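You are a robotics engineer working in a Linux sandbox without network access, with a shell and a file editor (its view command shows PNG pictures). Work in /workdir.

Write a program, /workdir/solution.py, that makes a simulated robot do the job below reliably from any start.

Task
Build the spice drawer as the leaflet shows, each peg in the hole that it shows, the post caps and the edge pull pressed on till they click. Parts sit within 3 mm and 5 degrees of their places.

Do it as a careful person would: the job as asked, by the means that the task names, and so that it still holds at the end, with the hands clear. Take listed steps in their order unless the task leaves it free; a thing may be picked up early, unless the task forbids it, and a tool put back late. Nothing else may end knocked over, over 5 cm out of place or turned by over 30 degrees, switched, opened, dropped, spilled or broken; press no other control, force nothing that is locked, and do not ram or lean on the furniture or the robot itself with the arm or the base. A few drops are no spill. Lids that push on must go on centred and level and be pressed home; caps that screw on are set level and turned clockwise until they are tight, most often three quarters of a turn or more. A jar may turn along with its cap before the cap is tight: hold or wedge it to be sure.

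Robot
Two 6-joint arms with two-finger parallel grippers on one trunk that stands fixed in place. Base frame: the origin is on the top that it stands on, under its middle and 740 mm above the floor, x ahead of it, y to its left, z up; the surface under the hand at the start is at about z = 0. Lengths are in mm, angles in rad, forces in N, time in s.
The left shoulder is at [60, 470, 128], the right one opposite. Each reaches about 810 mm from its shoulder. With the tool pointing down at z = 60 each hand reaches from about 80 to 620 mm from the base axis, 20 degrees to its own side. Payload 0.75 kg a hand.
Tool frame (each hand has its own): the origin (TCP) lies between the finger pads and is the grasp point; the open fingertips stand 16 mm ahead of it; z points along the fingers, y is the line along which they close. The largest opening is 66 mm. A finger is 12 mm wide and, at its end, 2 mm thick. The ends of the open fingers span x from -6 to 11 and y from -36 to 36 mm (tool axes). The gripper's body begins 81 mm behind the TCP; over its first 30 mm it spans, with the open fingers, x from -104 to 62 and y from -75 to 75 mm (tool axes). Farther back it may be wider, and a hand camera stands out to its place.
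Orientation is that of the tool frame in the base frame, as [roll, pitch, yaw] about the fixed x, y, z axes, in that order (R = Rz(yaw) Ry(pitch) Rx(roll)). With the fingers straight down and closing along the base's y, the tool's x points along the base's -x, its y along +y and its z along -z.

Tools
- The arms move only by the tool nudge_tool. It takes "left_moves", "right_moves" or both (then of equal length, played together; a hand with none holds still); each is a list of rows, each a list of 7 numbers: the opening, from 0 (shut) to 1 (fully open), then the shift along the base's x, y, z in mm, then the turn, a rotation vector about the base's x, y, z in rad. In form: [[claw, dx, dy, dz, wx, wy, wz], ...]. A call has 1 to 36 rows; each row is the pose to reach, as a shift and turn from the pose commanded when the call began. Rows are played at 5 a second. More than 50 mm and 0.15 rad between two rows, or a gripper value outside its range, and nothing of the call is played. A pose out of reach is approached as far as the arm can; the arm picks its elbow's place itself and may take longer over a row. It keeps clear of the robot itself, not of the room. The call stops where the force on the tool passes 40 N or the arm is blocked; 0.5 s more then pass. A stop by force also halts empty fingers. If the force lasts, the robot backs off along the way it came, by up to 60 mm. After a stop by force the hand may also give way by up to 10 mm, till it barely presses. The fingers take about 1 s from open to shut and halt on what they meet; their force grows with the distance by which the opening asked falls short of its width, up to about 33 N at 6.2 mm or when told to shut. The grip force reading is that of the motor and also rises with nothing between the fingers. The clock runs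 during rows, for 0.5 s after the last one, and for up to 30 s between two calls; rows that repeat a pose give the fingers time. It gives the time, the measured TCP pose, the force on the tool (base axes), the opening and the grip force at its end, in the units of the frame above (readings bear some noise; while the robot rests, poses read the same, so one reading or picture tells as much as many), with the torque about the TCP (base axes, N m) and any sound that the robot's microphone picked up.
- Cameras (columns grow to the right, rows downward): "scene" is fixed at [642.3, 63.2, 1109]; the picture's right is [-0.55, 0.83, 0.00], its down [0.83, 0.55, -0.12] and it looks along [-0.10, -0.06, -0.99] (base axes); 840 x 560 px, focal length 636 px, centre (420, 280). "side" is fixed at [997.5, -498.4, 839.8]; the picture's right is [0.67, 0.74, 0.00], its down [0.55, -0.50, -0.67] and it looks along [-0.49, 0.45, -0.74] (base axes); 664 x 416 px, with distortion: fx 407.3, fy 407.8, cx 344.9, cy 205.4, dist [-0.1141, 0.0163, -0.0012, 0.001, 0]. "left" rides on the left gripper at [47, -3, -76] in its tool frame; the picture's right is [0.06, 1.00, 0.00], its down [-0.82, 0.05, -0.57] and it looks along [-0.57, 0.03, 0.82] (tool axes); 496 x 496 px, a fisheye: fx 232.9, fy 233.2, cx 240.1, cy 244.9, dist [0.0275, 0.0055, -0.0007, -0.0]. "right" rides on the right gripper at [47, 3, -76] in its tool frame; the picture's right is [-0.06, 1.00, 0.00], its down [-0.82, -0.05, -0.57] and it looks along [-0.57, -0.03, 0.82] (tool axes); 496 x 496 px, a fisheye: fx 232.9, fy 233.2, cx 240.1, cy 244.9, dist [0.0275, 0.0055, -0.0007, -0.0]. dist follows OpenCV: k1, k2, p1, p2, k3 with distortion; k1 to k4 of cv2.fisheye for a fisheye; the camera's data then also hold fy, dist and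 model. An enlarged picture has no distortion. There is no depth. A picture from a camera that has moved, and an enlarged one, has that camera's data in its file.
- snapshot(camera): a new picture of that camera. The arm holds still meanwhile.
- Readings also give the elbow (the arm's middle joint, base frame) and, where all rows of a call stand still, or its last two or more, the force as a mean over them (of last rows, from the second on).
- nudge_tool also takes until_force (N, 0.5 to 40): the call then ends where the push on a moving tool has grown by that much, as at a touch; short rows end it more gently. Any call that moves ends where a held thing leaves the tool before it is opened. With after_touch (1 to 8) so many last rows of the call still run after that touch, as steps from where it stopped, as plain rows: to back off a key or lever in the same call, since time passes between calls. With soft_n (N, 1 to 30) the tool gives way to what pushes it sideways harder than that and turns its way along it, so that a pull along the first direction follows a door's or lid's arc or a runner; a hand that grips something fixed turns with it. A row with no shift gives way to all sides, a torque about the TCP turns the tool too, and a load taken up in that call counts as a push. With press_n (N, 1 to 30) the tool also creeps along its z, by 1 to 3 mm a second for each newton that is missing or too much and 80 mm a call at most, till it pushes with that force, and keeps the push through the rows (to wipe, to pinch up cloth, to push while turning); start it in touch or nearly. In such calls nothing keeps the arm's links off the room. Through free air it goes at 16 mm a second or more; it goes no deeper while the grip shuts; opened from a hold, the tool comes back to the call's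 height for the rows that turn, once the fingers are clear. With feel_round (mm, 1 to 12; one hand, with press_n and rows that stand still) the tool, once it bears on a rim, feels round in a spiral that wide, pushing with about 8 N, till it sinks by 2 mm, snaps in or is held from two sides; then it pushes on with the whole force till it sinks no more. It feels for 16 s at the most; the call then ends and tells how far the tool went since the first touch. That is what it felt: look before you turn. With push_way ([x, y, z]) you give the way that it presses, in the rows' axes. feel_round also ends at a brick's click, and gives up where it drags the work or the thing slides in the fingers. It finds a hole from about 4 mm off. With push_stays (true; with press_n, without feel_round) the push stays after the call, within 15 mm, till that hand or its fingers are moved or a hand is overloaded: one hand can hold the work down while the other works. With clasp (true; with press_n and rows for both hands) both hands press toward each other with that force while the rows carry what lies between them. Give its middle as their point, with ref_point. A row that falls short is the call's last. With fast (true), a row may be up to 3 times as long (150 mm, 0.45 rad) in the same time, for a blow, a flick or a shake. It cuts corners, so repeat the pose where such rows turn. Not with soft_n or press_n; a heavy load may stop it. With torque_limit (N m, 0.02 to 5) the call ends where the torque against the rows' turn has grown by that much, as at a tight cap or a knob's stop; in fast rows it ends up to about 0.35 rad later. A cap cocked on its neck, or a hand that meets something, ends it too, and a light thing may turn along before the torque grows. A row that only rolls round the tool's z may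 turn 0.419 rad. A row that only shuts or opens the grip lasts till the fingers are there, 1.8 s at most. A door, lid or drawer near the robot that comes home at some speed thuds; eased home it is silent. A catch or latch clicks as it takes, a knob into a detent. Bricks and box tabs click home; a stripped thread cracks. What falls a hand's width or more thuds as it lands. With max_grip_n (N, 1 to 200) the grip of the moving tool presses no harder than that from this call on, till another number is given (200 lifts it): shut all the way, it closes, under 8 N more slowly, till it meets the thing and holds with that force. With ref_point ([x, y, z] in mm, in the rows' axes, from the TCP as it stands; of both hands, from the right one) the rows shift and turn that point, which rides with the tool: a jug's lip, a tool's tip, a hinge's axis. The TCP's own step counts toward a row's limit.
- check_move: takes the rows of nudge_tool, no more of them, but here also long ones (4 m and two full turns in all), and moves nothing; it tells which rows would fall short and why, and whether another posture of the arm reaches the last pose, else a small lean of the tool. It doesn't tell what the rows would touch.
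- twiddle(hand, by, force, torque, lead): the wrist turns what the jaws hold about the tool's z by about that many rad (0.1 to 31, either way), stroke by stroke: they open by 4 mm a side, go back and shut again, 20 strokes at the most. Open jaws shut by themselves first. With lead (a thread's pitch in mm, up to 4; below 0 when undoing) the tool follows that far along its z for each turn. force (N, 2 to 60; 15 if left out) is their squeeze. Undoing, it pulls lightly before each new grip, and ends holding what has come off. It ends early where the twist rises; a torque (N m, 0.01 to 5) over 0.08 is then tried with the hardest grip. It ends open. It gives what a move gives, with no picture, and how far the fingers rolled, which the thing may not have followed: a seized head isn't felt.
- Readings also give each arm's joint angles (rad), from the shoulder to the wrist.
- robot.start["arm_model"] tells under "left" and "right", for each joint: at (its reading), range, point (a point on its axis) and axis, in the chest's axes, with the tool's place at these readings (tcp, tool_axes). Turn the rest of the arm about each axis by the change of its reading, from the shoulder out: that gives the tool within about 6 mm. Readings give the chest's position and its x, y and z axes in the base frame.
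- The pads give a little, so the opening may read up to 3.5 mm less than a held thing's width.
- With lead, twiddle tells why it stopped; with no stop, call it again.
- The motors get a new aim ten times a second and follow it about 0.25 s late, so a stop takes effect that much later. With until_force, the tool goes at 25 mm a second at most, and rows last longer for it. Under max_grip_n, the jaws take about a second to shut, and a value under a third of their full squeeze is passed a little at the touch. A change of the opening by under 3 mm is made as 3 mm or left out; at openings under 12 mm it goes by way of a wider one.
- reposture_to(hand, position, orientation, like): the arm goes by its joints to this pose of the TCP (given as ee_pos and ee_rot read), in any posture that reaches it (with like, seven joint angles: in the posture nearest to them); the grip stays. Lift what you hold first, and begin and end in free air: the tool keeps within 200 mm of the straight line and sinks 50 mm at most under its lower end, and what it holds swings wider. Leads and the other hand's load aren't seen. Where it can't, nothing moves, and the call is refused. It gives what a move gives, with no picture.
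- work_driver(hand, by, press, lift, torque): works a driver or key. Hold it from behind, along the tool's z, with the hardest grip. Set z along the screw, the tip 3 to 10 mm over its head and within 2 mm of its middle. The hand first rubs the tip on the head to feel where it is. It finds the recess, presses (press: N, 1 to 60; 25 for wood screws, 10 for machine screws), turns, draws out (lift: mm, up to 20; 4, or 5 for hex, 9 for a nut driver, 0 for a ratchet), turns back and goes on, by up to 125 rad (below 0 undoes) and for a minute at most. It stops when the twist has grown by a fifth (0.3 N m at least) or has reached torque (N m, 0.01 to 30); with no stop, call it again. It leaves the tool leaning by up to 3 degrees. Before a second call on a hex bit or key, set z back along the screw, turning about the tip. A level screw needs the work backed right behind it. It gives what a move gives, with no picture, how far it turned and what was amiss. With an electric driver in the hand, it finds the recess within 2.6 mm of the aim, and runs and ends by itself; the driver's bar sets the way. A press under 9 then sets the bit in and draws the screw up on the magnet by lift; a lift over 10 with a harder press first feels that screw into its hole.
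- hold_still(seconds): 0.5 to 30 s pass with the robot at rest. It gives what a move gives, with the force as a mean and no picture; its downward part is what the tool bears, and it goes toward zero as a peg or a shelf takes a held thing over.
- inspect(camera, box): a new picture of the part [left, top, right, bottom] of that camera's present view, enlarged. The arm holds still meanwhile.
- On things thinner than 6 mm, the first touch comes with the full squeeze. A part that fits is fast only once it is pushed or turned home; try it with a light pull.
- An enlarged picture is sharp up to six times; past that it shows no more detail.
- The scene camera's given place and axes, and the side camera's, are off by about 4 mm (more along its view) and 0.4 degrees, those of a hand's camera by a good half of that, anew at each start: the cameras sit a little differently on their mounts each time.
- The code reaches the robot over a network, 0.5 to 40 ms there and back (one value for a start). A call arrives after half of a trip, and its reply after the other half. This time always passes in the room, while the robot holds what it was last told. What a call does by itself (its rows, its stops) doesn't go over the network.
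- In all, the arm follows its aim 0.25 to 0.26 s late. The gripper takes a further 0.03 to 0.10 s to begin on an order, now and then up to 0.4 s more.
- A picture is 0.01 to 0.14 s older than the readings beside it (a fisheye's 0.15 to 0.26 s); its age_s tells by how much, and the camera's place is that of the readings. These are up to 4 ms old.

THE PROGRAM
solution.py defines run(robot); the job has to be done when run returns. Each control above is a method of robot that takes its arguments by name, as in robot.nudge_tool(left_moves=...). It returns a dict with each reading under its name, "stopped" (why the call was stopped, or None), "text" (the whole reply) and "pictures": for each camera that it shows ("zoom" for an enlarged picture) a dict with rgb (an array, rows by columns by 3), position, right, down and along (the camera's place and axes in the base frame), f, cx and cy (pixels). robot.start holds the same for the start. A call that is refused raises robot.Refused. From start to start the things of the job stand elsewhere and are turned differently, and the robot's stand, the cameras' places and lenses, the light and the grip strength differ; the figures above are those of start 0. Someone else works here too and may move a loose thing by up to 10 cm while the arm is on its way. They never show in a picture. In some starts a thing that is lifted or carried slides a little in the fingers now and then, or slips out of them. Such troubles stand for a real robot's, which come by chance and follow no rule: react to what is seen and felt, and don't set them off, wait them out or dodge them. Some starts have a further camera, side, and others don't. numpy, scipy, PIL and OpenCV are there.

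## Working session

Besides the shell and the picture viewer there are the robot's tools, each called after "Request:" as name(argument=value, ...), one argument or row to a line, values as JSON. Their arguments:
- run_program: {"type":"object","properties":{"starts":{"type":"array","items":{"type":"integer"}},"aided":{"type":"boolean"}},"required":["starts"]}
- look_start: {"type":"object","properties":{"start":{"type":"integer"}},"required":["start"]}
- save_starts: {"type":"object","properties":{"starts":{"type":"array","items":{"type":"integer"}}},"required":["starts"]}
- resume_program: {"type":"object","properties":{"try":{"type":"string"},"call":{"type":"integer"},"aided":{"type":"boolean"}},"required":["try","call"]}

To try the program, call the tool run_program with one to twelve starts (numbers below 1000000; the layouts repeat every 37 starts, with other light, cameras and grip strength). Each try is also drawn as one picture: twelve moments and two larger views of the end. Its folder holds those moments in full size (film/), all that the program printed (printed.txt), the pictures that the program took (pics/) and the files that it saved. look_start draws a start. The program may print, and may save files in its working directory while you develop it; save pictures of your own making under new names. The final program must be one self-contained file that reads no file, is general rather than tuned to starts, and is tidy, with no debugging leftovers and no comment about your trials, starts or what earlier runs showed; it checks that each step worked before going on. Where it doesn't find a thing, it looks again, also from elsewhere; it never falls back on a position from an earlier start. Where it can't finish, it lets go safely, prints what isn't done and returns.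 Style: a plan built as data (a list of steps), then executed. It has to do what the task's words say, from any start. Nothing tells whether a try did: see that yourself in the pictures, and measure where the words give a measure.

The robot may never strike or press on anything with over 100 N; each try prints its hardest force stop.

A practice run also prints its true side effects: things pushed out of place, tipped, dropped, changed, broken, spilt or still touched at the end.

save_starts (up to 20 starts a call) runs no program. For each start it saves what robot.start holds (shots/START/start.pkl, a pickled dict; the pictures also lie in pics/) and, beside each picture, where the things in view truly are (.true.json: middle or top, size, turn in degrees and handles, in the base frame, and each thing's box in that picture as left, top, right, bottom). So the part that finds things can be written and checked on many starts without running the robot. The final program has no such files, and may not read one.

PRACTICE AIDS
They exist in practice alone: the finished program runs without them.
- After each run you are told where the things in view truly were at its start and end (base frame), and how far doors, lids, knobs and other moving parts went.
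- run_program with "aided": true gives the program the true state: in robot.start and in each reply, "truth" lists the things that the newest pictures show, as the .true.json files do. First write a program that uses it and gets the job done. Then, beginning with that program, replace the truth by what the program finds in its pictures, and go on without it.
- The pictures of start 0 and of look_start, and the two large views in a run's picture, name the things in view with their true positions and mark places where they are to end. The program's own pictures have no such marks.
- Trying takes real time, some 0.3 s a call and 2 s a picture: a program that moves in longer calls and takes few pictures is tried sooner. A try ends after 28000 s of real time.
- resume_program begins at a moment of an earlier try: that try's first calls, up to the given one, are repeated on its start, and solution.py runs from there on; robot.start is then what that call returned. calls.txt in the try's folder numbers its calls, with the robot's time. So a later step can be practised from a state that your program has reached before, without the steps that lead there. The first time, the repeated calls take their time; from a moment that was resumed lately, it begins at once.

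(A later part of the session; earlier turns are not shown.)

```bash
cd /workdir && cat src/shapes.py src/fit.py
```

```text
# ---------------------------------------------------------------- shapes

def box(x0, x1, y0, y1, z0, z1):
    return [[min(x0, x1), min(y0, y1), min(z0, z1)], [max(x0, x1), max(y0, y1), max(z0, z1)]]


def square(half, z0, z1, x=0.0, y=0.0):
    return box(x - half, x + half, y - half, y + half, z0, z1)


def corners_of(b):
    return np.array([(x, y, z) for x in np.array(b)[:, 0] for y in np.array(b)[:, 1] for z in np.array(b)[:, 2]])


def around(point, size):
    return np.asarray(point) + corners_of(square(size, -size, size))


class Blocks:
    """Boxes in space, for clearance: their poses (in a stack of n, or stacks of such) and half sizes."""

    def __init__(self, T, half):
        self.T, self.half = T, half

    @classmethod
    def of(cls, boxes, margin=0.0):
        boxes = np.array(boxes, float).reshape(-1, 2, 3)
        return cls(pose(boxes.mean(1)), (boxes[:, 1] - boxes[:, 0]) / 2 + margin)

    @classmethod
    def joined(cls, parts):
        return cls(np.concatenate([p.T for p in parts], -3), np.concatenate([p.half for p in parts]))

    def at(self, T, margin=0.0):
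        return Blocks(T[..., None, :, :] @ self.T, self.half + margin)

    def clearance(self, fixed, most=10.0):
        """For each stack, the least distance to the fixed blocks (a lower bound, counted up to most)."""
        stacks = self.T.reshape((-1, len(self.half), 4, 4))
        least, back, radius = np.full(len(stacks), most), inv(fixed.T), norm(self.half)
        for first in range(0, len(stacks), 200):
            T = stacks[first:first + 200]
            centres = (T[..., :, 3].reshape(-1, 4) @ back[:, :3].reshape(-1, 4).T).reshape(len(T), len(radius), -1, 3)
            k, i, j = np.nonzero(norm(np.maximum(np.abs(centres) - fixed.half, 0)) < radius[:, None] + most)
            R, t, a, b = back[j, :3, :3] @ T[k, i, :3, :3], centres[k, i, j], fixed.half[j], self.half[i]
            A, one, two = np.abs(R), [1, 2, 0], [2, 0, 1]
            faces = np.maximum((np.abs(t) - a - (A * b[:, None]).sum(2)).max(1),
                               (np.abs((R * t[..., None]).sum(1)) - b - (A * a[..., None]).sum(1)).max(1))
            edges = (np.abs(t[:, two, None] * R[:, one] - t[:, one, None] * R[:, two]) - a[:, one, None] * A[:, two]
                     - a[:, two, None] * A[:, one] - b[:, None, one] * A[..., two] - b[:, None, two] * A[..., one] - 1e-3)
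            np.minimum.at(least, first + k, np.maximum(faces, (edges / np.sqrt(1 + 1e-9 - R ** 2)).max((1, 2))))
        return least.reshape(self.T.shape[:-3])


@dataclass
class Edges:
    """Points on edges: their directions and spacing, and how far from the sharp corner a rounded edge shows."""
    points: np.ndarray
    directions: np.ndarray
    spacing: np.ndarray
    inset: np.ndarray


class Shape:
    """A solid of boxes, each with its edges rounded by a radius, and of upright rods (radius, z0, z1),
    with round (x, y, z, r) and square (x, y, z, half) holes. Edges below floor are left out."""

    def __init__(self, boxes=(), rods=(), round_holes=(), square_holes=(), rounding=0.0, spacing=1.0, floor=-np.inf):
        self.boxes, self.rods = np.array(boxes, float).reshape(-1, 2, 3), list(rods)
        self.spacing, self.floor = spacing, floor
        lines = list(self._box_edges(np.broadcast_to(rounding, len(self.boxes))))
        for x, y, z, r in list(round_holes) + [(0, 0, z, r) for r, z0, z1 in rods for z in (z0, z1)]:
            a = np.arange(0, 2 * np.pi, min(spacing / r, 0.4))
            lines.append((np.c_[x + r * np.cos(a), y + r * np.sin(a), z + 0 * a], np.c_[np.cos(a), np.sin(a), 0 * a], UP, 0.0))
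        for (x, y, z, h), R in itertools.product(square_holes, rot_z(np.arange(4) * np.pi / 2)[:, :3, :3]):
            t = np.linspace(-0.8 * h, 0.8 * h, max(5, int(2 * h / spacing)))
            lines.append((np.c_[t, h + 0 * t, 0 * t] @ R.T + [x, y, z], -R[:, 1], UP, 0.0))
        rows = np.vstack([np.hstack([np.broadcast_to(column, line[0].shape) for column in line]) for line in lines])
        rows = rows[rows[:, 2] > floor].reshape(-1, 4, 3)
        self.points, self.faces, self.rounding = rows[:, 0], rows[:, 1:3], rows[:, 3]
        self.directions = np.cross(rows[:, 1], rows[:, 2])
        solids = np.array(list(self.boxes) + [square(r, z0, z1) for r, z0, z1 in rods])
        self.blocks, self.bounds = Blocks.of(solids), np.array([solids.min((0, 1)), solids.max((0, 1))])
        ring = np.exp(1j * np.arange(12) * np.pi / 6)
        self.hulls = [corners_of(b) for b in self.boxes]
        self.hulls += [np.array([(r * p.real, r * p.imag, z) for p in ring for z in (z0, z1)]) for r, z0, z1 in rods]
        self.corners, self.middle = np.vstack(self.hulls), self.bounds.mean(0)
        self.weight = 7e-6 * np.prod(2 * self.blocks.half, 1).sum()

    def contains(self, P):
        inside = ((P[:, None] > self.boxes[:, 0]) & (P[:, None] < self.boxes[:, 1])).all(2).any(1)
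        for r, z0, z1 in self.rods:
            inside |= (np.hypot(P[:, 0], P[:, 1]) < r) & (P[:, 2] > z0) & (P[:, 2] < z1)
        return inside

    def _box_edges(self, roundings):
        """For each edge of each box: its points that stand out, the normals of its two faces, and its radius."""
        E = np.eye(3)
        for (corners, radius), k, a, b in itertools.product(zip(self.boxes, roundings), range(3), (0, 1), (0, 1)):
            i, j = (k + 1) % 3, (k + 2) % 3
            count = max(1, int((corners[1, k] - corners[0, k]) / self.spacing))
            t = corners[0, k] + (np.arange(count) + 0.5) / count * (corners[1, k] - corners[0, k])
            P = t[:, None] * E[k] + corners[a, i] * E[i] + corners[b, j] * E[j]
            filled = sum(self.contains(P + 0.02 * (s * E[i] + u * E[j])).astype(int) for s in (-1, 1) for u in (-1, 1))
            yield P[filled == 1], (2 * a - 1) * E[i], (2 * b - 1) * E[j], radius

    def edges(self, eye):
        """The edges, and the rods' outlines, as seen from eye."""
        facing = np.einsum("nkj,nj->nk", self.faces, eye - self.points)
        mix = np.where((facing > 0).all(1, keepdims=True), 1.0, np.abs(facing[:, ::-1]) + 1e-9)
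        inset = self.rounding * np.einsum("nk,nkj->nj", mix / norm(mix)[:, None] - 1, self.faces)
        P, D = [self.points], [self.directions]
        for r, z0, z1 in self.rods:
            z = np.arange(max(z0, self.floor) + 0.5, z1, self.spacing)
            spread = np.arccos(min(1.0, r / max(np.hypot(eye[0], eye[1]), 1e-6)))
            for a in np.arctan2(eye[1], eye[0]) + np.array([-spread, spread]):
                P.append(np.c_[r * np.cos(a) + 0 * z, r * np.sin(a) + 0 * z, z])
                D.append(np.tile(UP, (len(z), 1)))
        P, D = np.vstack(P), np.vstack(D)
        return Edges(P, D, np.full(len(P), self.spacing), np.vstack([inset, np.zeros((len(P) - len(inset), 3))]))

    def hides(self, eye, P):
        """Which points the shape hides from eye."""
        d = P - eye
        d[np.abs(d) < 1e-9] = 1e-9
        hidden = np.zeros(len(P), bool)

        def crosses(boxes, d):
            a, b = (boxes[None, :, 0] + 0.03 - eye) / d[:, None], (boxes[None, :, 1] - 0.03 - eye) / d[:, None]
            return (np.maximum(np.minimum(a, b).max(2), 0) < np.minimum(np.maximum(a, b).min(2), 1)).any(1)

        near = crosses(self.bounds[None], d)
        d = d[near]
        if len(d):
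            hit = crosses(self.boxes, d) if len(self.boxes) else np.zeros(len(d), bool)
            for r, z0, z1 in self.rods:
                a, b = (d[:, :2] ** 2).sum(1), d[:, :2] @ eye[:2]
                root = np.sqrt(np.maximum(b * b - a * (eye[:2] @ eye[:2] - (r - 0.05) ** 2), 0))
                s, u = (z0 + 0.03 - eye[2]) / d[:, 2], (z1 - 0.03 - eye[2]) / d[:, 2]
                hit |= np.maximum((-b - root) / a, np.maximum(np.minimum(s, u), 0)) < np.minimum((-b + root) / a, np.minimum(np.maximum(s, u), 1))
            hidden[near] = hit
        return hidden


class Group:
    """Shapes that move as one, each at its pose in the group's frame."""

    def __init__(self, members):
        self.members = [(shape, T, inv(T)) for shape, T in members]
        self.hulls = [apply(T, hull) for shape, T in members for hull in shape.hulls]
        self.corners = np.vstack(self.hulls)
        self.middle = (self.corners.min(0) + self.corners.max(0)) / 2

    def edges(self, eye):
        parts = [(T, shape.edges(apply(back, eye))) for shape, T, back in self.members]
        columns = zip(*[(apply(T, e.points), e.directions @ T[:3, :3].T, e.spacing, e.inset @ T[:3, :3].T) for T, e in parts])
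        return Edges(*map(np.concatenate, columns))

    def hides(self, eye, P):
        return np.any([shape.hides(apply(back, eye), apply(back, P)) for shape, _, back in self.members], 0)


class Lines:
    """Straight edges that hide nothing."""

    def __init__(self, segments):
        self.points = np.vstack([np.linspace(a, b, int(norm(np.subtract(b, a)) / 0.5)) for a, b in segments])
        self.directions = np.vstack([np.tile(unit(np.subtract(b, a)), (int(norm(np.subtract(b, a)) / 0.5), 1)) for a, b in segments])

    def edges(self, eye):
        return Edges(self.points, self.directions, np.full(len(self.points), 0.5), 0 * self.points)

    def hides(self, eye, P):
        return np.zeros(len(P), bool)


def panel(length, height, ribs=()):
    return Shape([box(-length / 2, length / 2, -3, 3, 0, height)] + rib_pairs(ribs, 3))


def rib_pairs(places, face):
    return [box(x + d - 2, x + d + 2, face, face + 5, 0.5, RIB_HEIGHT) for x in places for d in (-5.5, 5.5)]


RIB_HEIGHT, POST_HEIGHT, NOTCH_HEIGHT = 52.0, 80.0, 67.5
BOARD_TOP, TRAY_TOP, RACK_TOP = 22.0, 19.0, 9.0
SOCKETS = [(x, y) for x in (-108, 108) for y in (-128, 128)]
HOLES = [(x, y) for x in (-66, -22, 22, 66) for y in (30, 64, 98)]
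TRAY_ROW = (-81, -27, 27, 81)
RACK_SLOTS = [(-150, 8.7)] + [(x, 3.6) for x in (-100, -50, 0, 50, 100)]

BOTTOM = Shape([box(-120, 120, -140, 140, -14.8, 0)], round_holes=[(x, y, 0, 4.75) for x, y in HOLES],
               square_holes=[(x, y, 0, 6.3) for x, y in SOCKETS])
TRAY = Shape([box(-135, 135, -110, 110, -14, 0)], round_holes=[(-30, y, 0, 4.75) for y in TRAY_ROW],
             square_holes=[(-100, y, 0, 6.3) for y in TRAY_ROW])
RACK = Shape([box(-175, 125, -110, 110, -9, 0)] + [box(x + s * half, x + s * (half + 8), y - 19.6, y + 19.6, 0, 19.6)
                                                    for x, half in RACK_SLOTS for y in (-75, 75) for s in (-1, 1)])
LEAFLET = Shape([box(-3, 0, -210, 210, 0, 300)], spacing=2.0)
PEG = Shape(rods=[(8.9, 0, 53.3), (7.35, 53.3, 55), (4.45, -11.2, 0)], spacing=0.5)
POST = Shape([box(-5, 11, -11, 5, 0, 80), box(-11, -5, -11, -3.5, 0, 80), box(-11, -3.5, 3.5, 11, 0, 80), box(3.5, 11, 5, 11, 0, 80),
              square(5.7, -13.7, 0)], spacing=0.5)
CAP = Shape([square(14.25, 0.03, 4), square(14.25, -8.1, -0.03)], rounding=(1.0, 0.4), spacing=0.5)
PULL = Shape([box(x0, x1, -40, 40, z0, z1) for x0, x1, z0, z1 in [(-11.2, 11.17, 0.03, 2.6), (11.23, 29.4, 0.03, 2.6), (-11.2, -8.5, -9.8, -0.03),
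                                                                  (8.5, 11.2, -9.8, -0.03), (27, 29.4, -6, -0.03)]], rounding=0.5, spacing=0.5)
FRONT = Shape([box(-116.5, 116.5, -8, 8, 0, NOTCH_HEIGHT), box(-116.5, -41, -8, 8, NOTCH_HEIGHT, 70), box(41, 116.5, -8, 8, NOTCH_HEIGHT, 70),
               box(-122.5, 122.5, -3, 3, 0, 65)] + rib_pairs([0], 8))
BACK, RIBBED, PLAIN = panel(245, 70, [0]), panel(205, 70, [-35, 35]), panel(205, 70)
LONG, SHORT = panel(204, 54, [-37.5, 32.5]), panel(121, 54)


# ---------------------------------------------------------------- fitting shapes to pictures

class Body:
    """A shape at a pose. sigma, if given, frees the pose in a fit: its spread along and about the axes of pivot."""

    def __init__(self, shape, T, sigma=None, used=True, pivot=SAME, riding=False):
        self.shape, self.T, self.used, self.pivot, self.riding = shape, squared_up(T), used, squared_up(pivot), riding
        self.sigma = None if sigma is None else np.r_[sigma[:3], np.array(sigma[3:]) * DEG]
        self.score, self.count, self.spread = 0.0, 0, None

    def moved(self, d):
        return squared_up(self.T @ self.pivot @ small_pose(d) @ inv(self.pivot))

    def offset(self, start):
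        return as_vector(inv(start @ self.pivot) @ self.T @ self.pivot)


class Sight:
    """Pictures from one camera pose and the bodies in them. A riding body's pose is in the camera's frame."""

    def __init__(self, views, camera, bodies):
        self.views, self.camera, self.bodies = views, camera, bodies

    def in_camera(self, body):
        return body.T if body.riding else inv(self.camera.T) @ body.T

    def outline(self, body, view, spacing=4.0):
        """The body's edge points that this view should show, and their directions, in the body's frame."""
        C = self.in_camera(body)
        edges = body.shape.edges(inv(C)[:3, 3])
        X, D = apply(C, edges.points), edges.directions
        uv = view.project(X)
        along = np.linalg.norm(view.project(X + 0.5 * D @ C[:3, :3].T) - uv, axis=1) * 2
        keep = view.inside(uv, 4) & (X[:, 2] > 10) & (along * np.linalg.norm(X, axis=1) > 0.15 * view.f)
        keep &= (np.arange(len(X)) * 0.618034) % 1 < along * edges.spacing / spacing
        P, D, X = (edges.points + edges.inset)[keep], D[keep], X[keep]
        seen = np.ones(len(P), bool)
        for other in self.bodies:
            B = inv(self.in_camera(other))
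            if seen.any():
                seen[seen] = ~other.shape.hides(B[:3, 3], apply(B, X[seen]))
        return P[seen], D[seen]

    def normals(self, body, view, P, D):
        C = self.in_camera(body)
        X = apply(C, P)
        uv = view.project(X)
        t = view.project(X + 0.2 * D @ C[:3, :3].T) - uv
        t /= np.maximum(np.linalg.norm(t, axis=1, keepdims=True), 1e-9)
        return X, uv, np.c_[-t[:, 1], t[:, 0]]

    @staticmethod
    def steps(view, uv, n, reach):
        """For each point the three clearest steps in colour across its edge: offsets in pixels and strengths."""
        s = np.arange(-reach - 2, reach + 2.1, 0.5 if reach < 5 else 1.0)
        t = np.c_[n[:, 1], -n[:, 0]]
        spots = uv[:, None, None] + s[None, :, None, None] * n[:, None, None] + np.array([-2, 0, 2])[None, None, :, None] * t[:, None, None]
        profile = sample(view.smooth(0.9), spots).mean(2)
        k = int(round(1 / (s[1] - s[0])))
        g = np.linalg.norm(profile[:, 2 * k:] - profile[:, :-2 * k], axis=2)
        a, b, c = g[:, :-2], g[:, 1:-1], g[:, 2:]
        peak = np.where((b > a) & (b >= c), b, 0)
        place = s[k + 1:-k - 1] + (s[1] - s[0]) * 0.5 * (a - c) / np.minimum(a - 2 * b + c, -1e-9) * (peak > 0)
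        best = np.argsort(-peak, 1)[:, :3]
        return np.take_along_axis(place, best, 1), np.take_along_axis(peak, best, 1)

    def refine(self, reaches=(10, 6, 3, 2), starts=None):
        """Moves the free poses till the edges lie on the steps in the pictures; gives the share that does."""
        free = [b for b in [self.camera] + self.bodies if b.sigma is not None]
        starts = starts or [b.T.copy() for b in free]
        slot = {id(b): slice(6 * i, 6 * i + 6) for i, b in enumerate(free)}
        used = [b for b in self.bodies if b.used]
        prior = np.concatenate([1 / b.sigma ** 2 for b in free]) if free else np.zeros(0)
        H = np.diag(prior)
        for reach in reaches:
            matches = []
            for body in used:
                for view in self.views:
                    P, D = self.outline(body, view)
                    if len(P):
                        _, uv, n = self.normals(body, view, P, D)
                        matches.append((body, view, P, uv, n) + self.steps(view, uv, n, reach))
            for width in (0.6 * reach, 0.45 * reach, 0.35 * reach) if free else ():
                H = np.diag(prior)
                g = -prior * np.concatenate([b.offset(s) for b, s in zip(free, starts)])
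                for body, view, P, uv, n, place, strength in matches:
                    C = self.in_camera(body)
                    X = apply(C, P)
                    now = view.project(X)
                    miss = place - ((now - uv) * n).sum(1)[:, None]
                    like = np.clip((strength - FAINT) / (CLEAR - FAINT), 0, 1) * (1 + np.minimum(strength, 0.3)) / (1 + (miss / width) ** 2) ** 2
                    pick = like.argmax(1)[:, None]
                    w, r = np.take_along_axis(like, pick, 1)[:, 0], np.take_along_axis(miss, pick, 1)[:, 0]
                    G = np.stack([((view.project(X + 0.05 * e) - now) * n).sum(1) / 0.05 for e in np.eye(3)], 1)
                    w /= (PIXEL_NOISE ** 2 + (SHAPE_NOISE * norm(G)) ** 2) * (3 + len(P) / INDEPENDENT_EDGES)
                    J = np.zeros((len(P), len(prior)))
                    if id(body) in slot:
                        A = G @ (C @ body.pivot)[:3, :3]
                        J[:, slot[id(body)]] = np.c_[A, np.cross(apply(inv(body.pivot), P), A)]
                    if id(self.camera) in slot and not body.riding:
                        J[:, slot[id(self.camera)]] = -np.c_[G, np.cross(X, G)]
                    H += (J.T * w) @ J
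                    g += (J.T * w) @ r
                step = np.linalg.solve(H, g)
                for b in free:
                    b.T = b.moved(step[slot[id(b)]])
        covariance = np.linalg.inv(H) if free else None
        for b in free:
            b.spread = covariance[slot[id(b)], slot[id(b)]]
        return self.rate()

    def rate(self):
        """Gives each body the share of its edge points that lie on a step, and returns that share over all."""
        good = total = 0
        for body in [b for b in self.bodies if b.used]:
            hits = np.zeros(0)
            for view in self.views:
                P, D = self.outline(body, view)
                if len(P):
                    place, strength = self.steps(view, *self.normals(body, view, P, D)[1:], 3)
                    hits = np.r_[hits, (np.clip((strength - FAINT) / (CLEAR - FAINT), 0, 1) * np.exp(-(place / 1.5) ** 2)).max(1)]
            body.score, body.count = (hits.mean() if len(hits) else 0.0), len(hits)
            good, total = good + hits.sum(), total + len(hits)
        return good / max(total, 1)

    def search(self, mover, offsets, view, bodies, slack=2, keep=3, apart=1.0):
        """The few poses of mover, out of many offsets from its pose, at which the bodies' edges lie best on the picture's."""
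        X, bins = [], []
        for body in bodies:
            P, D = self.outline(body, view, 6.0)
            x, _, n = self.normals(body, view, P, D)
            X.append(x)
            bins.append(np.round(np.arctan2(n[:, 1], n[:, 0]) / (np.pi / 8)).astype(int) % 8)
        X, bins = np.vstack(X), np.concatenate(bins)
        if len(X) < 8:
            return []
        some = np.linspace(0, len(X) - 1, min(len(X), 260)).astype(int)
        X, bins, maps = X[some], bins[some], edge_maps(view, slack)
        R, t = Rotation.from_rotvec(offsets[:, 3:]).as_matrix(), offsets[:, :3]
        F = mover.pivot if mover is self.camera else self.in_camera(mover) @ mover.pivot
        Y = apply(inv(F), X)
        score = np.zeros(len(offsets))
        for i in range(0, len(offsets), 1500):
            r, d = R[i:i + 1500], t[i:i + 1500, None]
            Z = (Y - d) @ r if mover is self.camera else Y @ r.transpose(0, 2, 1) + d
            uv = np.round(view.project(apply(F, Z))).astype(int)
            value = maps[bins, np.clip(uv[..., 1], 0, view.height - 1), np.clip(uv[..., 0], 0, view.width - 1)]
            score[i:i + 1500] = np.where(view.inside(uv), value, 0.15).mean(1)
        scale = np.maximum(np.abs(offsets).max(0), 1e-9)
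        score *= 1 - 0.08 * ((offsets / scale) ** 2).max(1)
        found, centre = [], view.project(X[::10])
        for i in np.argsort(-score)[:300]:
            Z = (Y[::10] - t[i]) @ R[i] if mover is self.camera else Y[::10] @ R[i].T + t[i]
            flow = view.project(apply(F, Z)) - centre
            if all(np.abs(flow - other).max() > apart * (3 * slack + 2) for _, other in found):
                found.append((mover.moved(offsets[i]), flow))
                if len(found) == keep:
                    break
        return [T for T, _ in found]

    def best_of(self, mover, poses, reaches=(8, 4, 2)):
        """Refines from each of the poses for mover and keeps the likeliest outcome; gives its share of edges on steps."""
        free = [b for b in [self.camera] + self.bodies if b.sigma is not None]
        starts, best = [b.T.copy() for b in free], None
        for T in poses or [mover.T]:
            for b, s in zip(free, starts):
                b.T = s.copy()
            mover.T = T.copy()
            merit = self.refine(reaches, starts) - 0.02 * sum(np.log1p((b.offset(s) / b.sigma) ** 2).sum() for b, s in zip(free, starts))
            if best is None or merit > best[0]:
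                best = merit, [(b.T, b.spread) for b in free]
        for b, (T, spread) in zip(free, best[1]):
            b.T, b.spread = T, spread
        return self.rate()

    def only(self, mover, bodies, poses):
        """As best_of, but freeing the mover alone and going by these bodies alone; its own pose is tried too."""
        everything = [self.camera] + self.bodies
        before = [(b.sigma, b.used) for b in everything]
        for b in everything:
            b.sigma, b.used = b.sigma if b is mover else None, b in bodies
        share = self.best_of(mover, poses + [mover.T], (6, 3, 2))
        for b, state in zip(everything, before):
            b.sigma, b.used = state
        return share


FAINT, CLEAR, PIXEL_NOISE, SHAPE_NOISE, INDEPENDENT_EDGES = 0.02, 0.07, 0.5, 0.12, 10


def edge_maps(view, slack):
    """For eight directions, how clear an edge facing that way is within slack pixels of each pixel."""
    key = ("edges", slack)
    if key not in view.cache:
        image = view.smooth(1.1)
        gx, gy = cv2.Sobel(image, cv2.CV_32F, 1, 0, ksize=1), cv2.Sobel(image, cv2.CV_32F, 0, 1, ksize=1)
        xx, xy, yy = (gx * gx).sum(2), (gx * gy).sum(2), (gy * gy).sum(2)
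        disc = cv2.getStructuringElement(cv2.MORPH_ELLIPSE, (2 * slack + 1, 2 * slack + 1))
        maps = []
        for a in np.arange(8) * np.pi / 8:
            c, s = np.float32(np.cos(a)), np.float32(np.sin(a))
            across = np.sqrt(np.maximum(c * c * xx + 2 * c * s * xy + s * s * yy, 0))
            along = np.sqrt(np.maximum(s * s * xx - 2 * c * s * xy + c * c * yy, 0))
            clear = np.clip((across - 2 * along - FAINT) / (1.5 * CLEAR), 0, 1)
            maps.append(cv2.GaussianBlur(cv2.dilate(clear, disc), (0, 0), 0.4 * slack + 0.3))
        view.cache[key] = np.array(maps)
    return view.cache[key]


def offset_grid(*axes):
    """All offsets on a grid; each axis is 0 or (reach, step), in mm for the first three and degrees for the rest."""
    ticks = [np.zeros(1) if a == 0 else np.arange(-np.ceil(a[0] / a[1]), np.ceil(a[0] / a[1]) + 0.5) * a[1] for a in axes]
    return np.stack(np.meshgrid(*ticks), -1).reshape(-1, 6) * [1, 1, 1, DEG, DEG, DEG]
```

```bash
cd /workdir && cat src/kinds.py src/plan.py
```

```text
# ---------------------------------------------------------------- the hand and the ways to hold each kind of part

FINGER_SLICES = (0, 5, 11, 19, 32, 55, 97)
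HAND_BODY = [box(-20, 33, -75, 75, -112, -81), box(36, 64, -18, 18, -100, -74), box(-104, -60, -25, 25, -145, -85),
             box(-30, 35, -40, 40, -225, -112)]
LINKS = [Shape(boxes, spacing=1e3) for boxes in ([square(22, 0, 300), box(-30, 80, -52, 52, 270, 330)],
                                                 [box(-25, 25, -50, 50, -25, 55), box(-20, 20, -27, 27, 55, 200)], [box(-25, 25, -40, 40, -110, 22)])]
HAND_CAMERA = np.array([47.0, 0.0, -76.0])
PAD = np.array([(x, 0, z) for x in (-5, -2.5, 0, 2.5, 5) for z in np.arange(-5, 16, 2.5)])
PAD_MIDDLE = at(0, 0, 6)
OPEN_FINGERS = Lines([line for s in (-1, 1) for line in [((8, s * 36.6, 15), (14.7, s * 46.2, -14)), ((-4.4, s * 34.3, 14), (-11.8, s * 34.3, -30)),
                                                         ((-3, s * 34.1, 16), (5, s * 32.5, 16))]])


def finger_boxes(opening, closing=None):
    """The two tapering fingers in the tool's frame; with closing, all the room that they sweep as they shut to that width."""
    inner = (opening if closing is None else closing) / 2
    return [box(-6 - 0.145 * far, 6 + 0.3 * far, s * inner, s * (opening / 2 + min(2.5 + 0.33 * far, 26)), 16 - far, 16 - near)
            for s in (-1, 1) for near, far in zip(FINGER_SLICES, FINGER_SLICES[1:])]


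def hand_blocks(opening, closing=None, margin=4.0):
    return Blocks.joined([Blocks.of(finger_boxes(opening, closing)), Blocks.of(HAND_BODY, margin)])


def link_poses(hand, q):
    _, upper, elbow, fore, _, _ = arm_frames(hand, q)
    return upper @ rot_y(-ELBOW_SET), elbow, fore


def link_blocks(hand, q):
    return Blocks.joined([shape.blocks.at(T) for shape, T in zip(LINKS, link_poses(hand, q))])


@dataclass
class Faces:
    """Two opposite faces to grip: the middle plane (x and z of frame), its outline, and where on it the pads may lie."""
    frame: np.ndarray
    width: float
    outline: tuple
    xs: tuple
    zs: tuple
    least_cover: float = 0.55


class Kind:
    """A kind of thing: its shape and colour, the turns that leave it the same, its grips, the noses that go in first,
    and the ways it can rest on a top."""

    def __init__(self, name, shape, colour=None, faces=(), turns=1, lever=40.0, noses=((0, 0, -15),), rests=(SAME,), margin=0.0):
        self.name, self.shape, self.colour, self.faces, self.lever, self.margin = name, shape, colour, faces, lever, margin
        self.rests = [shifted(R, -UP * apply(R, shape.corners)[:, 2].min()) for R in rests]
        self.long = np.ptp(shape.corners, axis=0).max() > 100
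        self.turns, self.noses = rot_z(np.arange(turns) * 2 * np.pi / turns), np.array(noses, float)
        self._grips = None

    def blindness(self):
        """A cost for each grip with which the hand's camera can't see past the fingers to any of the noses."""
        back = inv(self.grips[0])
        rays = self.noses @ back[:, :3, :3].transpose(0, 2, 1) + back[:, None, :3, 3] - HAND_CAMERA
        angle = np.arctan2(-rays[..., 0], rays[..., 2]) / DEG
        return 2 * (ramp(angle, 15, 27) + ramp(angle, -12, -24)).min(1)

    @property
    def grips(self):
        """Tool poses in the part's frame, with the width of each grip and a cost for its weakness."""
        if self._grips is None:
            self._grips = [np.concatenate(column) for column in zip(*map(self._grips_on, self.faces))]
        return self._grips

    def _grips_on(self, faces):
        x, z, angle, roll = (a.ravel() for a in np.meshgrid(faces.xs, faces.zs, np.arange(-180, 180, 7.5) * DEG, (0, np.pi)))
        G = pose(np.c_[x, 0 * x, z]) @ rot_y(angle) @ rot_z(roll) @ inv(PAD_MIDDLE)
        P = G[:, None, :3, 3] + PAD @ G[:, :3, :3].transpose(0, 2, 1)
        x0, x1, z0, z1 = faces.outline
        cover = ((P[..., 0] > x0) & (P[..., 0] < x1) & (P[..., 2] > z0) & (P[..., 2] < z1)).mean(1)
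        G, cover = faces.frame @ G[cover >= faces.least_cover], cover[cover >= faces.least_cover]
        hand = hand_blocks(faces.width + 20, faces.width + 1.6)
        hand.half = hand.half + [2, 0, 0]
        free = hand.at(G).clearance(self.shape.blocks, 1.0) > 0
        off_centre = norm((G @ PAD_MIDDLE)[:, :3, 3] - self.shape.middle)
        return G[free], np.full(free.sum(), faces.width), (2 * (1 - cover) ** 2 + (off_centre / self.lever) ** 2)[free]


def panel_kind(name, shape, colour, turns=1, thickness=6.0, more=()):
    length, height = shape.boxes[0, 1, [0, 2]]
    xs = np.arange(-12 * ((length - 14) // 12), length - 13, 12)
    return Kind(name, shape, colour, [Faces(SAME, thickness, (-length, length, 0, height), xs, (height - 20, height - 13, height - 7, 12)), *more],
                turns, lever=60.0, noses=[(-length, 0, 0), (length, 0, 0)], rests=(SAME, LYING, inv(LYING)))


QUARTER, LYING, UPSIDE_DOWN = rot_z(np.pi / 2), rot_x(np.pi / 2), rot_x(np.pi)
PEG_KIND = Kind("peg", PEG, "green", [Faces(SAME, 18, (-9, 9, 0, 55), [0], range(10, 51, 8), 0.7)], turns=24, rests=(SAME, LYING))
POST_KIND = Kind("post", POST, "grey", [Faces(F, 22, (-11, 11, 0, 80), [0], range(12, 73, 10), 0.8) for F in (SAME, QUARTER)], lever=50.0,
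                 rests=LYING @ rot_z(np.arange(4) * np.pi / 2))
CAP_KIND = Kind("cap", CAP, "black", [Faces(SAME, 28.5, (-14, 14, -8, 4), np.arange(-16, 17, 2), (2, 4, 6), 0.25)], turns=4, lever=25.0,
                noses=[(0, 0, -25)], rests=(SAME, UPSIDE_DOWN, LYING))
PULL_KIND = Kind("edge pull", PULL, "brass", [Faces(at(9.1, 0) @ QUARTER, 40.6, (-40, 40, -6, 2.6), range(-32, 33, 8), (0, 2, 4), 0.25)],
                 noses=[(0, -40, -15), (0, 40, -15)], rests=(SAME, UPSIDE_DOWN))
FRONT_KIND = panel_kind("oak front panel", FRONT, "oak", thickness=16.0,
                        more=[Faces(at(0, 10.5) @ QUARTER, 15, (-2.5, 2.5, 0, RIB_HEIGHT), (8.5, 9.5), (27, 35, 43), 0.1)])
BACK_KIND = panel_kind("back panel", BACK, "grey")
RIBBED_KIND = panel_kind("ribbed side panel", RIBBED, "grey")
PLAIN_KIND = panel_kind("plain side panel", PLAIN, "grey", turns=2)
LONG_KIND = panel_kind("long divider", LONG, "yellow")
SHORT_KIND = panel_kind("short divider", SHORT, "yellow", turns=2)
RIBBED_KINDS = (FRONT_KIND, BACK_KIND, RIBBED_KIND, LONG_KIND)
BOTTOM_KIND, TRAY_KIND, RACK_KIND = Kind("drawer bottom", BOTTOM), Kind("tray", TRAY), Kind("rack", RACK)
LEAFLET_KIND = Kind("leaflet", LEAFLET, "grey", margin=8.0)


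# ---------------------------------------------------------------- choosing grips and hand-overs

PICK_SPREAD, PASS_SPREAD, RELEASE_SPREAD = 20.0, 17.0, 9.0
STAND_OFF, LIFT, HAND_OVER_COST = 45.0, 32.0, 2.5
OTHER = {"left": "right", "right": "left"}


@dataclass
class Grips:
    """Grips of one hand on a part: tool poses in the part's frame, widths and costs."""
    hand: str
    G: np.ndarray
    width: np.ndarray
    cost: np.ndarray

    def __getitem__(self, some):
        return Grips(self.hand, self.G[some], self.width[some], self.cost[some])

    def sample(self, count):
        """The best few and an even spread of the others that can be used."""
        order = np.argsort(self.cost)[:np.isfinite(self.cost).sum()]
        return self[order[np.unique((np.linspace(0, 1, count) ** 1.5 * (len(order) - 1)).astype(int))] if len(order) else order]


@dataclass
class Route:
    """The grips by which a part travels, and its poses where one hand passes it to the next."""
    cost: float
    grips: list
    meetings: list


def reach_cost(hand, tools, rise):
    """The worst awkwardness at a grip, backed off from it, and lifted with the part."""
    return np.max([awkwardness(joints(hand, T)) for T in (tools, tools @ at(0, 0, -STAND_OFF), shifted(tools, UP * rise))], 0)


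def tightness(tools, widths, spread, obstacles):
    """A cost for how near the hand comes to the obstacles on its way to a grip; infinite if it touches."""
    room = np.full(len(tools), 8.0)
    for width, back in itertools.product(np.unique(widths), (0, 0.4, 1)):
        some = (widths == width) & (room > 1)
        if some.any():
            hand = hand_blocks(min(66, width + spread), width).at(tools[some] @ at(0, 0, -back * STAND_OFF))
            room[some] = np.minimum(room[some], hand.clearance(obstacles, 8.0))
    return np.where(room > 1, 1.5 * ramp(room, 8, 1) ** 2, np.inf)


def access_cost(hand, tools, width, rise, spread, obstacles):
    """What it costs a hand to work at each of the tool poses."""
    cost, width = np.full(tools.shape[:-2], np.inf), np.broadcast_to(width, tools.shape[:-2])
    some = tools[..., 2, 2] < 0.1
    cost[some] = reach_cost(hand, tools[some], rise)
    some = np.isfinite(cost)
    cost[some] += tightness(tools[some], width[some], spread, obstacles)
    some = np.isfinite(cost)
    cost[some] += 2 / np.maximum(ramp(link_blocks(hand, joints(hand, tools[some])).clearance(obstacles, 20.0), 4, 20), 1e-9) - 2
    return np.where(cost < 50, cost, np.inf)


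def grips_at(hand, kind, T, rise, spread, obstacles, extra=0.0):
    """All of a hand's grips on a part at T: one row for each turn that leaves the part the same."""
    G, width, weakness = kind.grips
    G = kind.turns[:, None] @ G
    return Grips(hand, G, np.broadcast_to(width, G.shape[:2]), access_cost(hand, T @ G, width, rise, spread, obstacles) + weakness + extra)


def meeting_tools(hand):
    """Poses over the middle of the table at which a hand can comfortably hold a part out."""
    grid = np.meshgrid((370, 430, 490), (-70, 0, 70), (200, 250), np.arange(-135, 16, 15) * DEG * SIDE[hand],
                       np.arange(0, 1.7, 0.2), np.arange(-150, 151, 30) * DEG)
    x, y, z, heading, pitch, roll = (a.ravel() for a in grid)
    tools = tool_pose(np.c_[x, y, z], heading, pitch) @ rot_z(roll)
    cost = reach_cost(hand, tools, 0) + (z - 200) / 500
    return tools[cost < 1.2], cost[cost < 1.2]


def fitting_pairs(givers, takers, count):
    """For the cheapest givers' grips, the best of the takers' that can hold the part at the same time: a cost and two indices."""
    depths, radii = np.array([12, 2, -15, -45, -95, -150]), np.array([5, 7, 9, 14, 25, 35])
    spines = [g.G[:, None, :3, 3] + depths[:, None] * g.G[:, None, :3, 2] for g in (givers, takers)]
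    cost = givers.cost[:, None] + takers.cost
    for i, j in itertools.product(range(len(depths)), repeat=2):
        cost[norm(spines[0][:, None, i] - spines[1][:, j]) < radii[i] + radii[j]] = np.inf
    giving, taking = (hand_blocks(g.width.max() + spread, g.width.min(), 3.0) for g, spread in ((givers, RELEASE_SPREAD), (takers, PASS_SPREAD)))
    best, partner = np.full(len(cost), np.inf), np.zeros(len(cost), int)
    for _ in range(40):
        cost[cost >= np.minimum(best[:, None], np.sort(best)[:count][-1])] = np.inf
        a, b = np.unravel_index(np.argsort(cost, None)[:min(800, np.isfinite(cost).sum())], cost.shape)
        if not len(a):
            break
        between = inv(givers.G[a]) @ takers.G[b]
        room = taking.at(between).clearance(giving)
        some = room > 2.5
        for T in (between @ at(0, 0, -30), at(0, 0, 30) @ between):
            room[some] = np.minimum(room[some], taking.at(T[some]).clearance(giving))
        for i, j, total in zip(a, b, np.where(room > 2.5, cost[a, b] + 2 * ramp(room, 10, 2.5) ** 2, np.inf)):
            if total < best[i]:
                best[i], partner[i] = total, j
        cost[a, b] = np.inf
    return [(best[i], i, partner[i]) for i in np.argsort(best)[:count] if np.isfinite(best[i])]


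def hand_overs(kind, givers, tails, obstacles, count=30):
    """Routes that begin with one of the givers' grips and go on, by a hand-over, with one of the tails."""
    if not len(givers.G) or not tails:
        return []
    takers = Grips(OTHER[givers.hand], *map(np.array, zip(*[(r.grips[0].G, r.grips[0].width, r.cost) for r in tails])))
    tools, ease = meeting_tools(givers.hand)
    routes = []
    for cost, i, j in fitting_pairs(givers, takers, count):
        parts = tools @ inv(givers.G[i])
        total = ease + reach_cost(takers.hand, parts @ takers.G[j], 0)
        best = np.argsort(total)[:60:4]
        sides = [Blocks.joined([hand_blocks(g.width + PASS_SPREAD).at(parts[best] @ g.G @ at(0, 0, -back)) for back in (0, STAND_OFF)]
                               + [link_blocks(g.hand, joints(g.hand, parts[best] @ g.G))]) for g in (givers[i], takers[j])]
        room = Blocks.joined(sides + [kind.shape.blocks.at(parts[best])]).clearance(obstacles, 25.0)
        best = best[(room >= 25) & np.isfinite(total[best])]
        if len(best):
            routes.append(Route(cost + total[best[0]] + HAND_OVER_COST, [givers[i]] + tails[j].grips, [parts[best[0]]] + tails[j].meetings))
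    return routes


def best_route(kind, direct, givers, ends, obstacles, most=3):
    """The cheapest of the direct routes and those with hand-overs from the givers' grips to the ends (as grips_at gives them)."""
    routes, tails, turns = [Route(np.inf, [], [])] + direct, {}, kind.turns[::max(1, len(kind.turns) // 8)]
    for hand in SIDE:
        last = Grips(hand, *kind.grips[:2], ends[hand].cost.min(0)).sample(220)
        tails[hand] = [Route(cost, [Grips(hand, T @ G, width, cost)], []) for T in turns for G, width, cost in zip(last.G, last.width, last.cost)]
    for more in reversed(range(most)):
        for hand, grips in givers.items():
            least = grips.cost.min(initial=np.inf) + min([r.cost for r in tails[OTHER[hand]]], default=np.inf) + HAND_OVER_COST
            if least < min(r.cost for r in routes):
                routes += hand_overs(kind, grips, tails[OTHER[hand]], obstacles)
        if not more or np.isfinite(min(r.cost for r in routes)):
            break
        tails = {hand: hand_overs(kind, Grips(hand, *kind.grips).sample(120), tails[OTHER[hand]], obstacles, 120) for hand in SIDE}
    return min(routes, key=lambda r: r.cost)


def route_from_rest(kind, T, ends, obstacles, most):
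    """The cheapest route for a part that rests at T."""
    direct, givers = [], {}
    for hand in SIDE:
        starts = grips_at(hand, kind, T, LIFT, PICK_SPREAD, obstacles)
        first = starts[starts.cost.argmin(0), np.arange(starts.cost.shape[1])]
        total = first.cost + ends[hand].cost.min(0)
        direct.append(Route(total.min(), [first[total.argmin()]], []))
        givers[hand] = first.sample(220)
    return best_route(kind, direct, givers, ends, obstacles, most)
```

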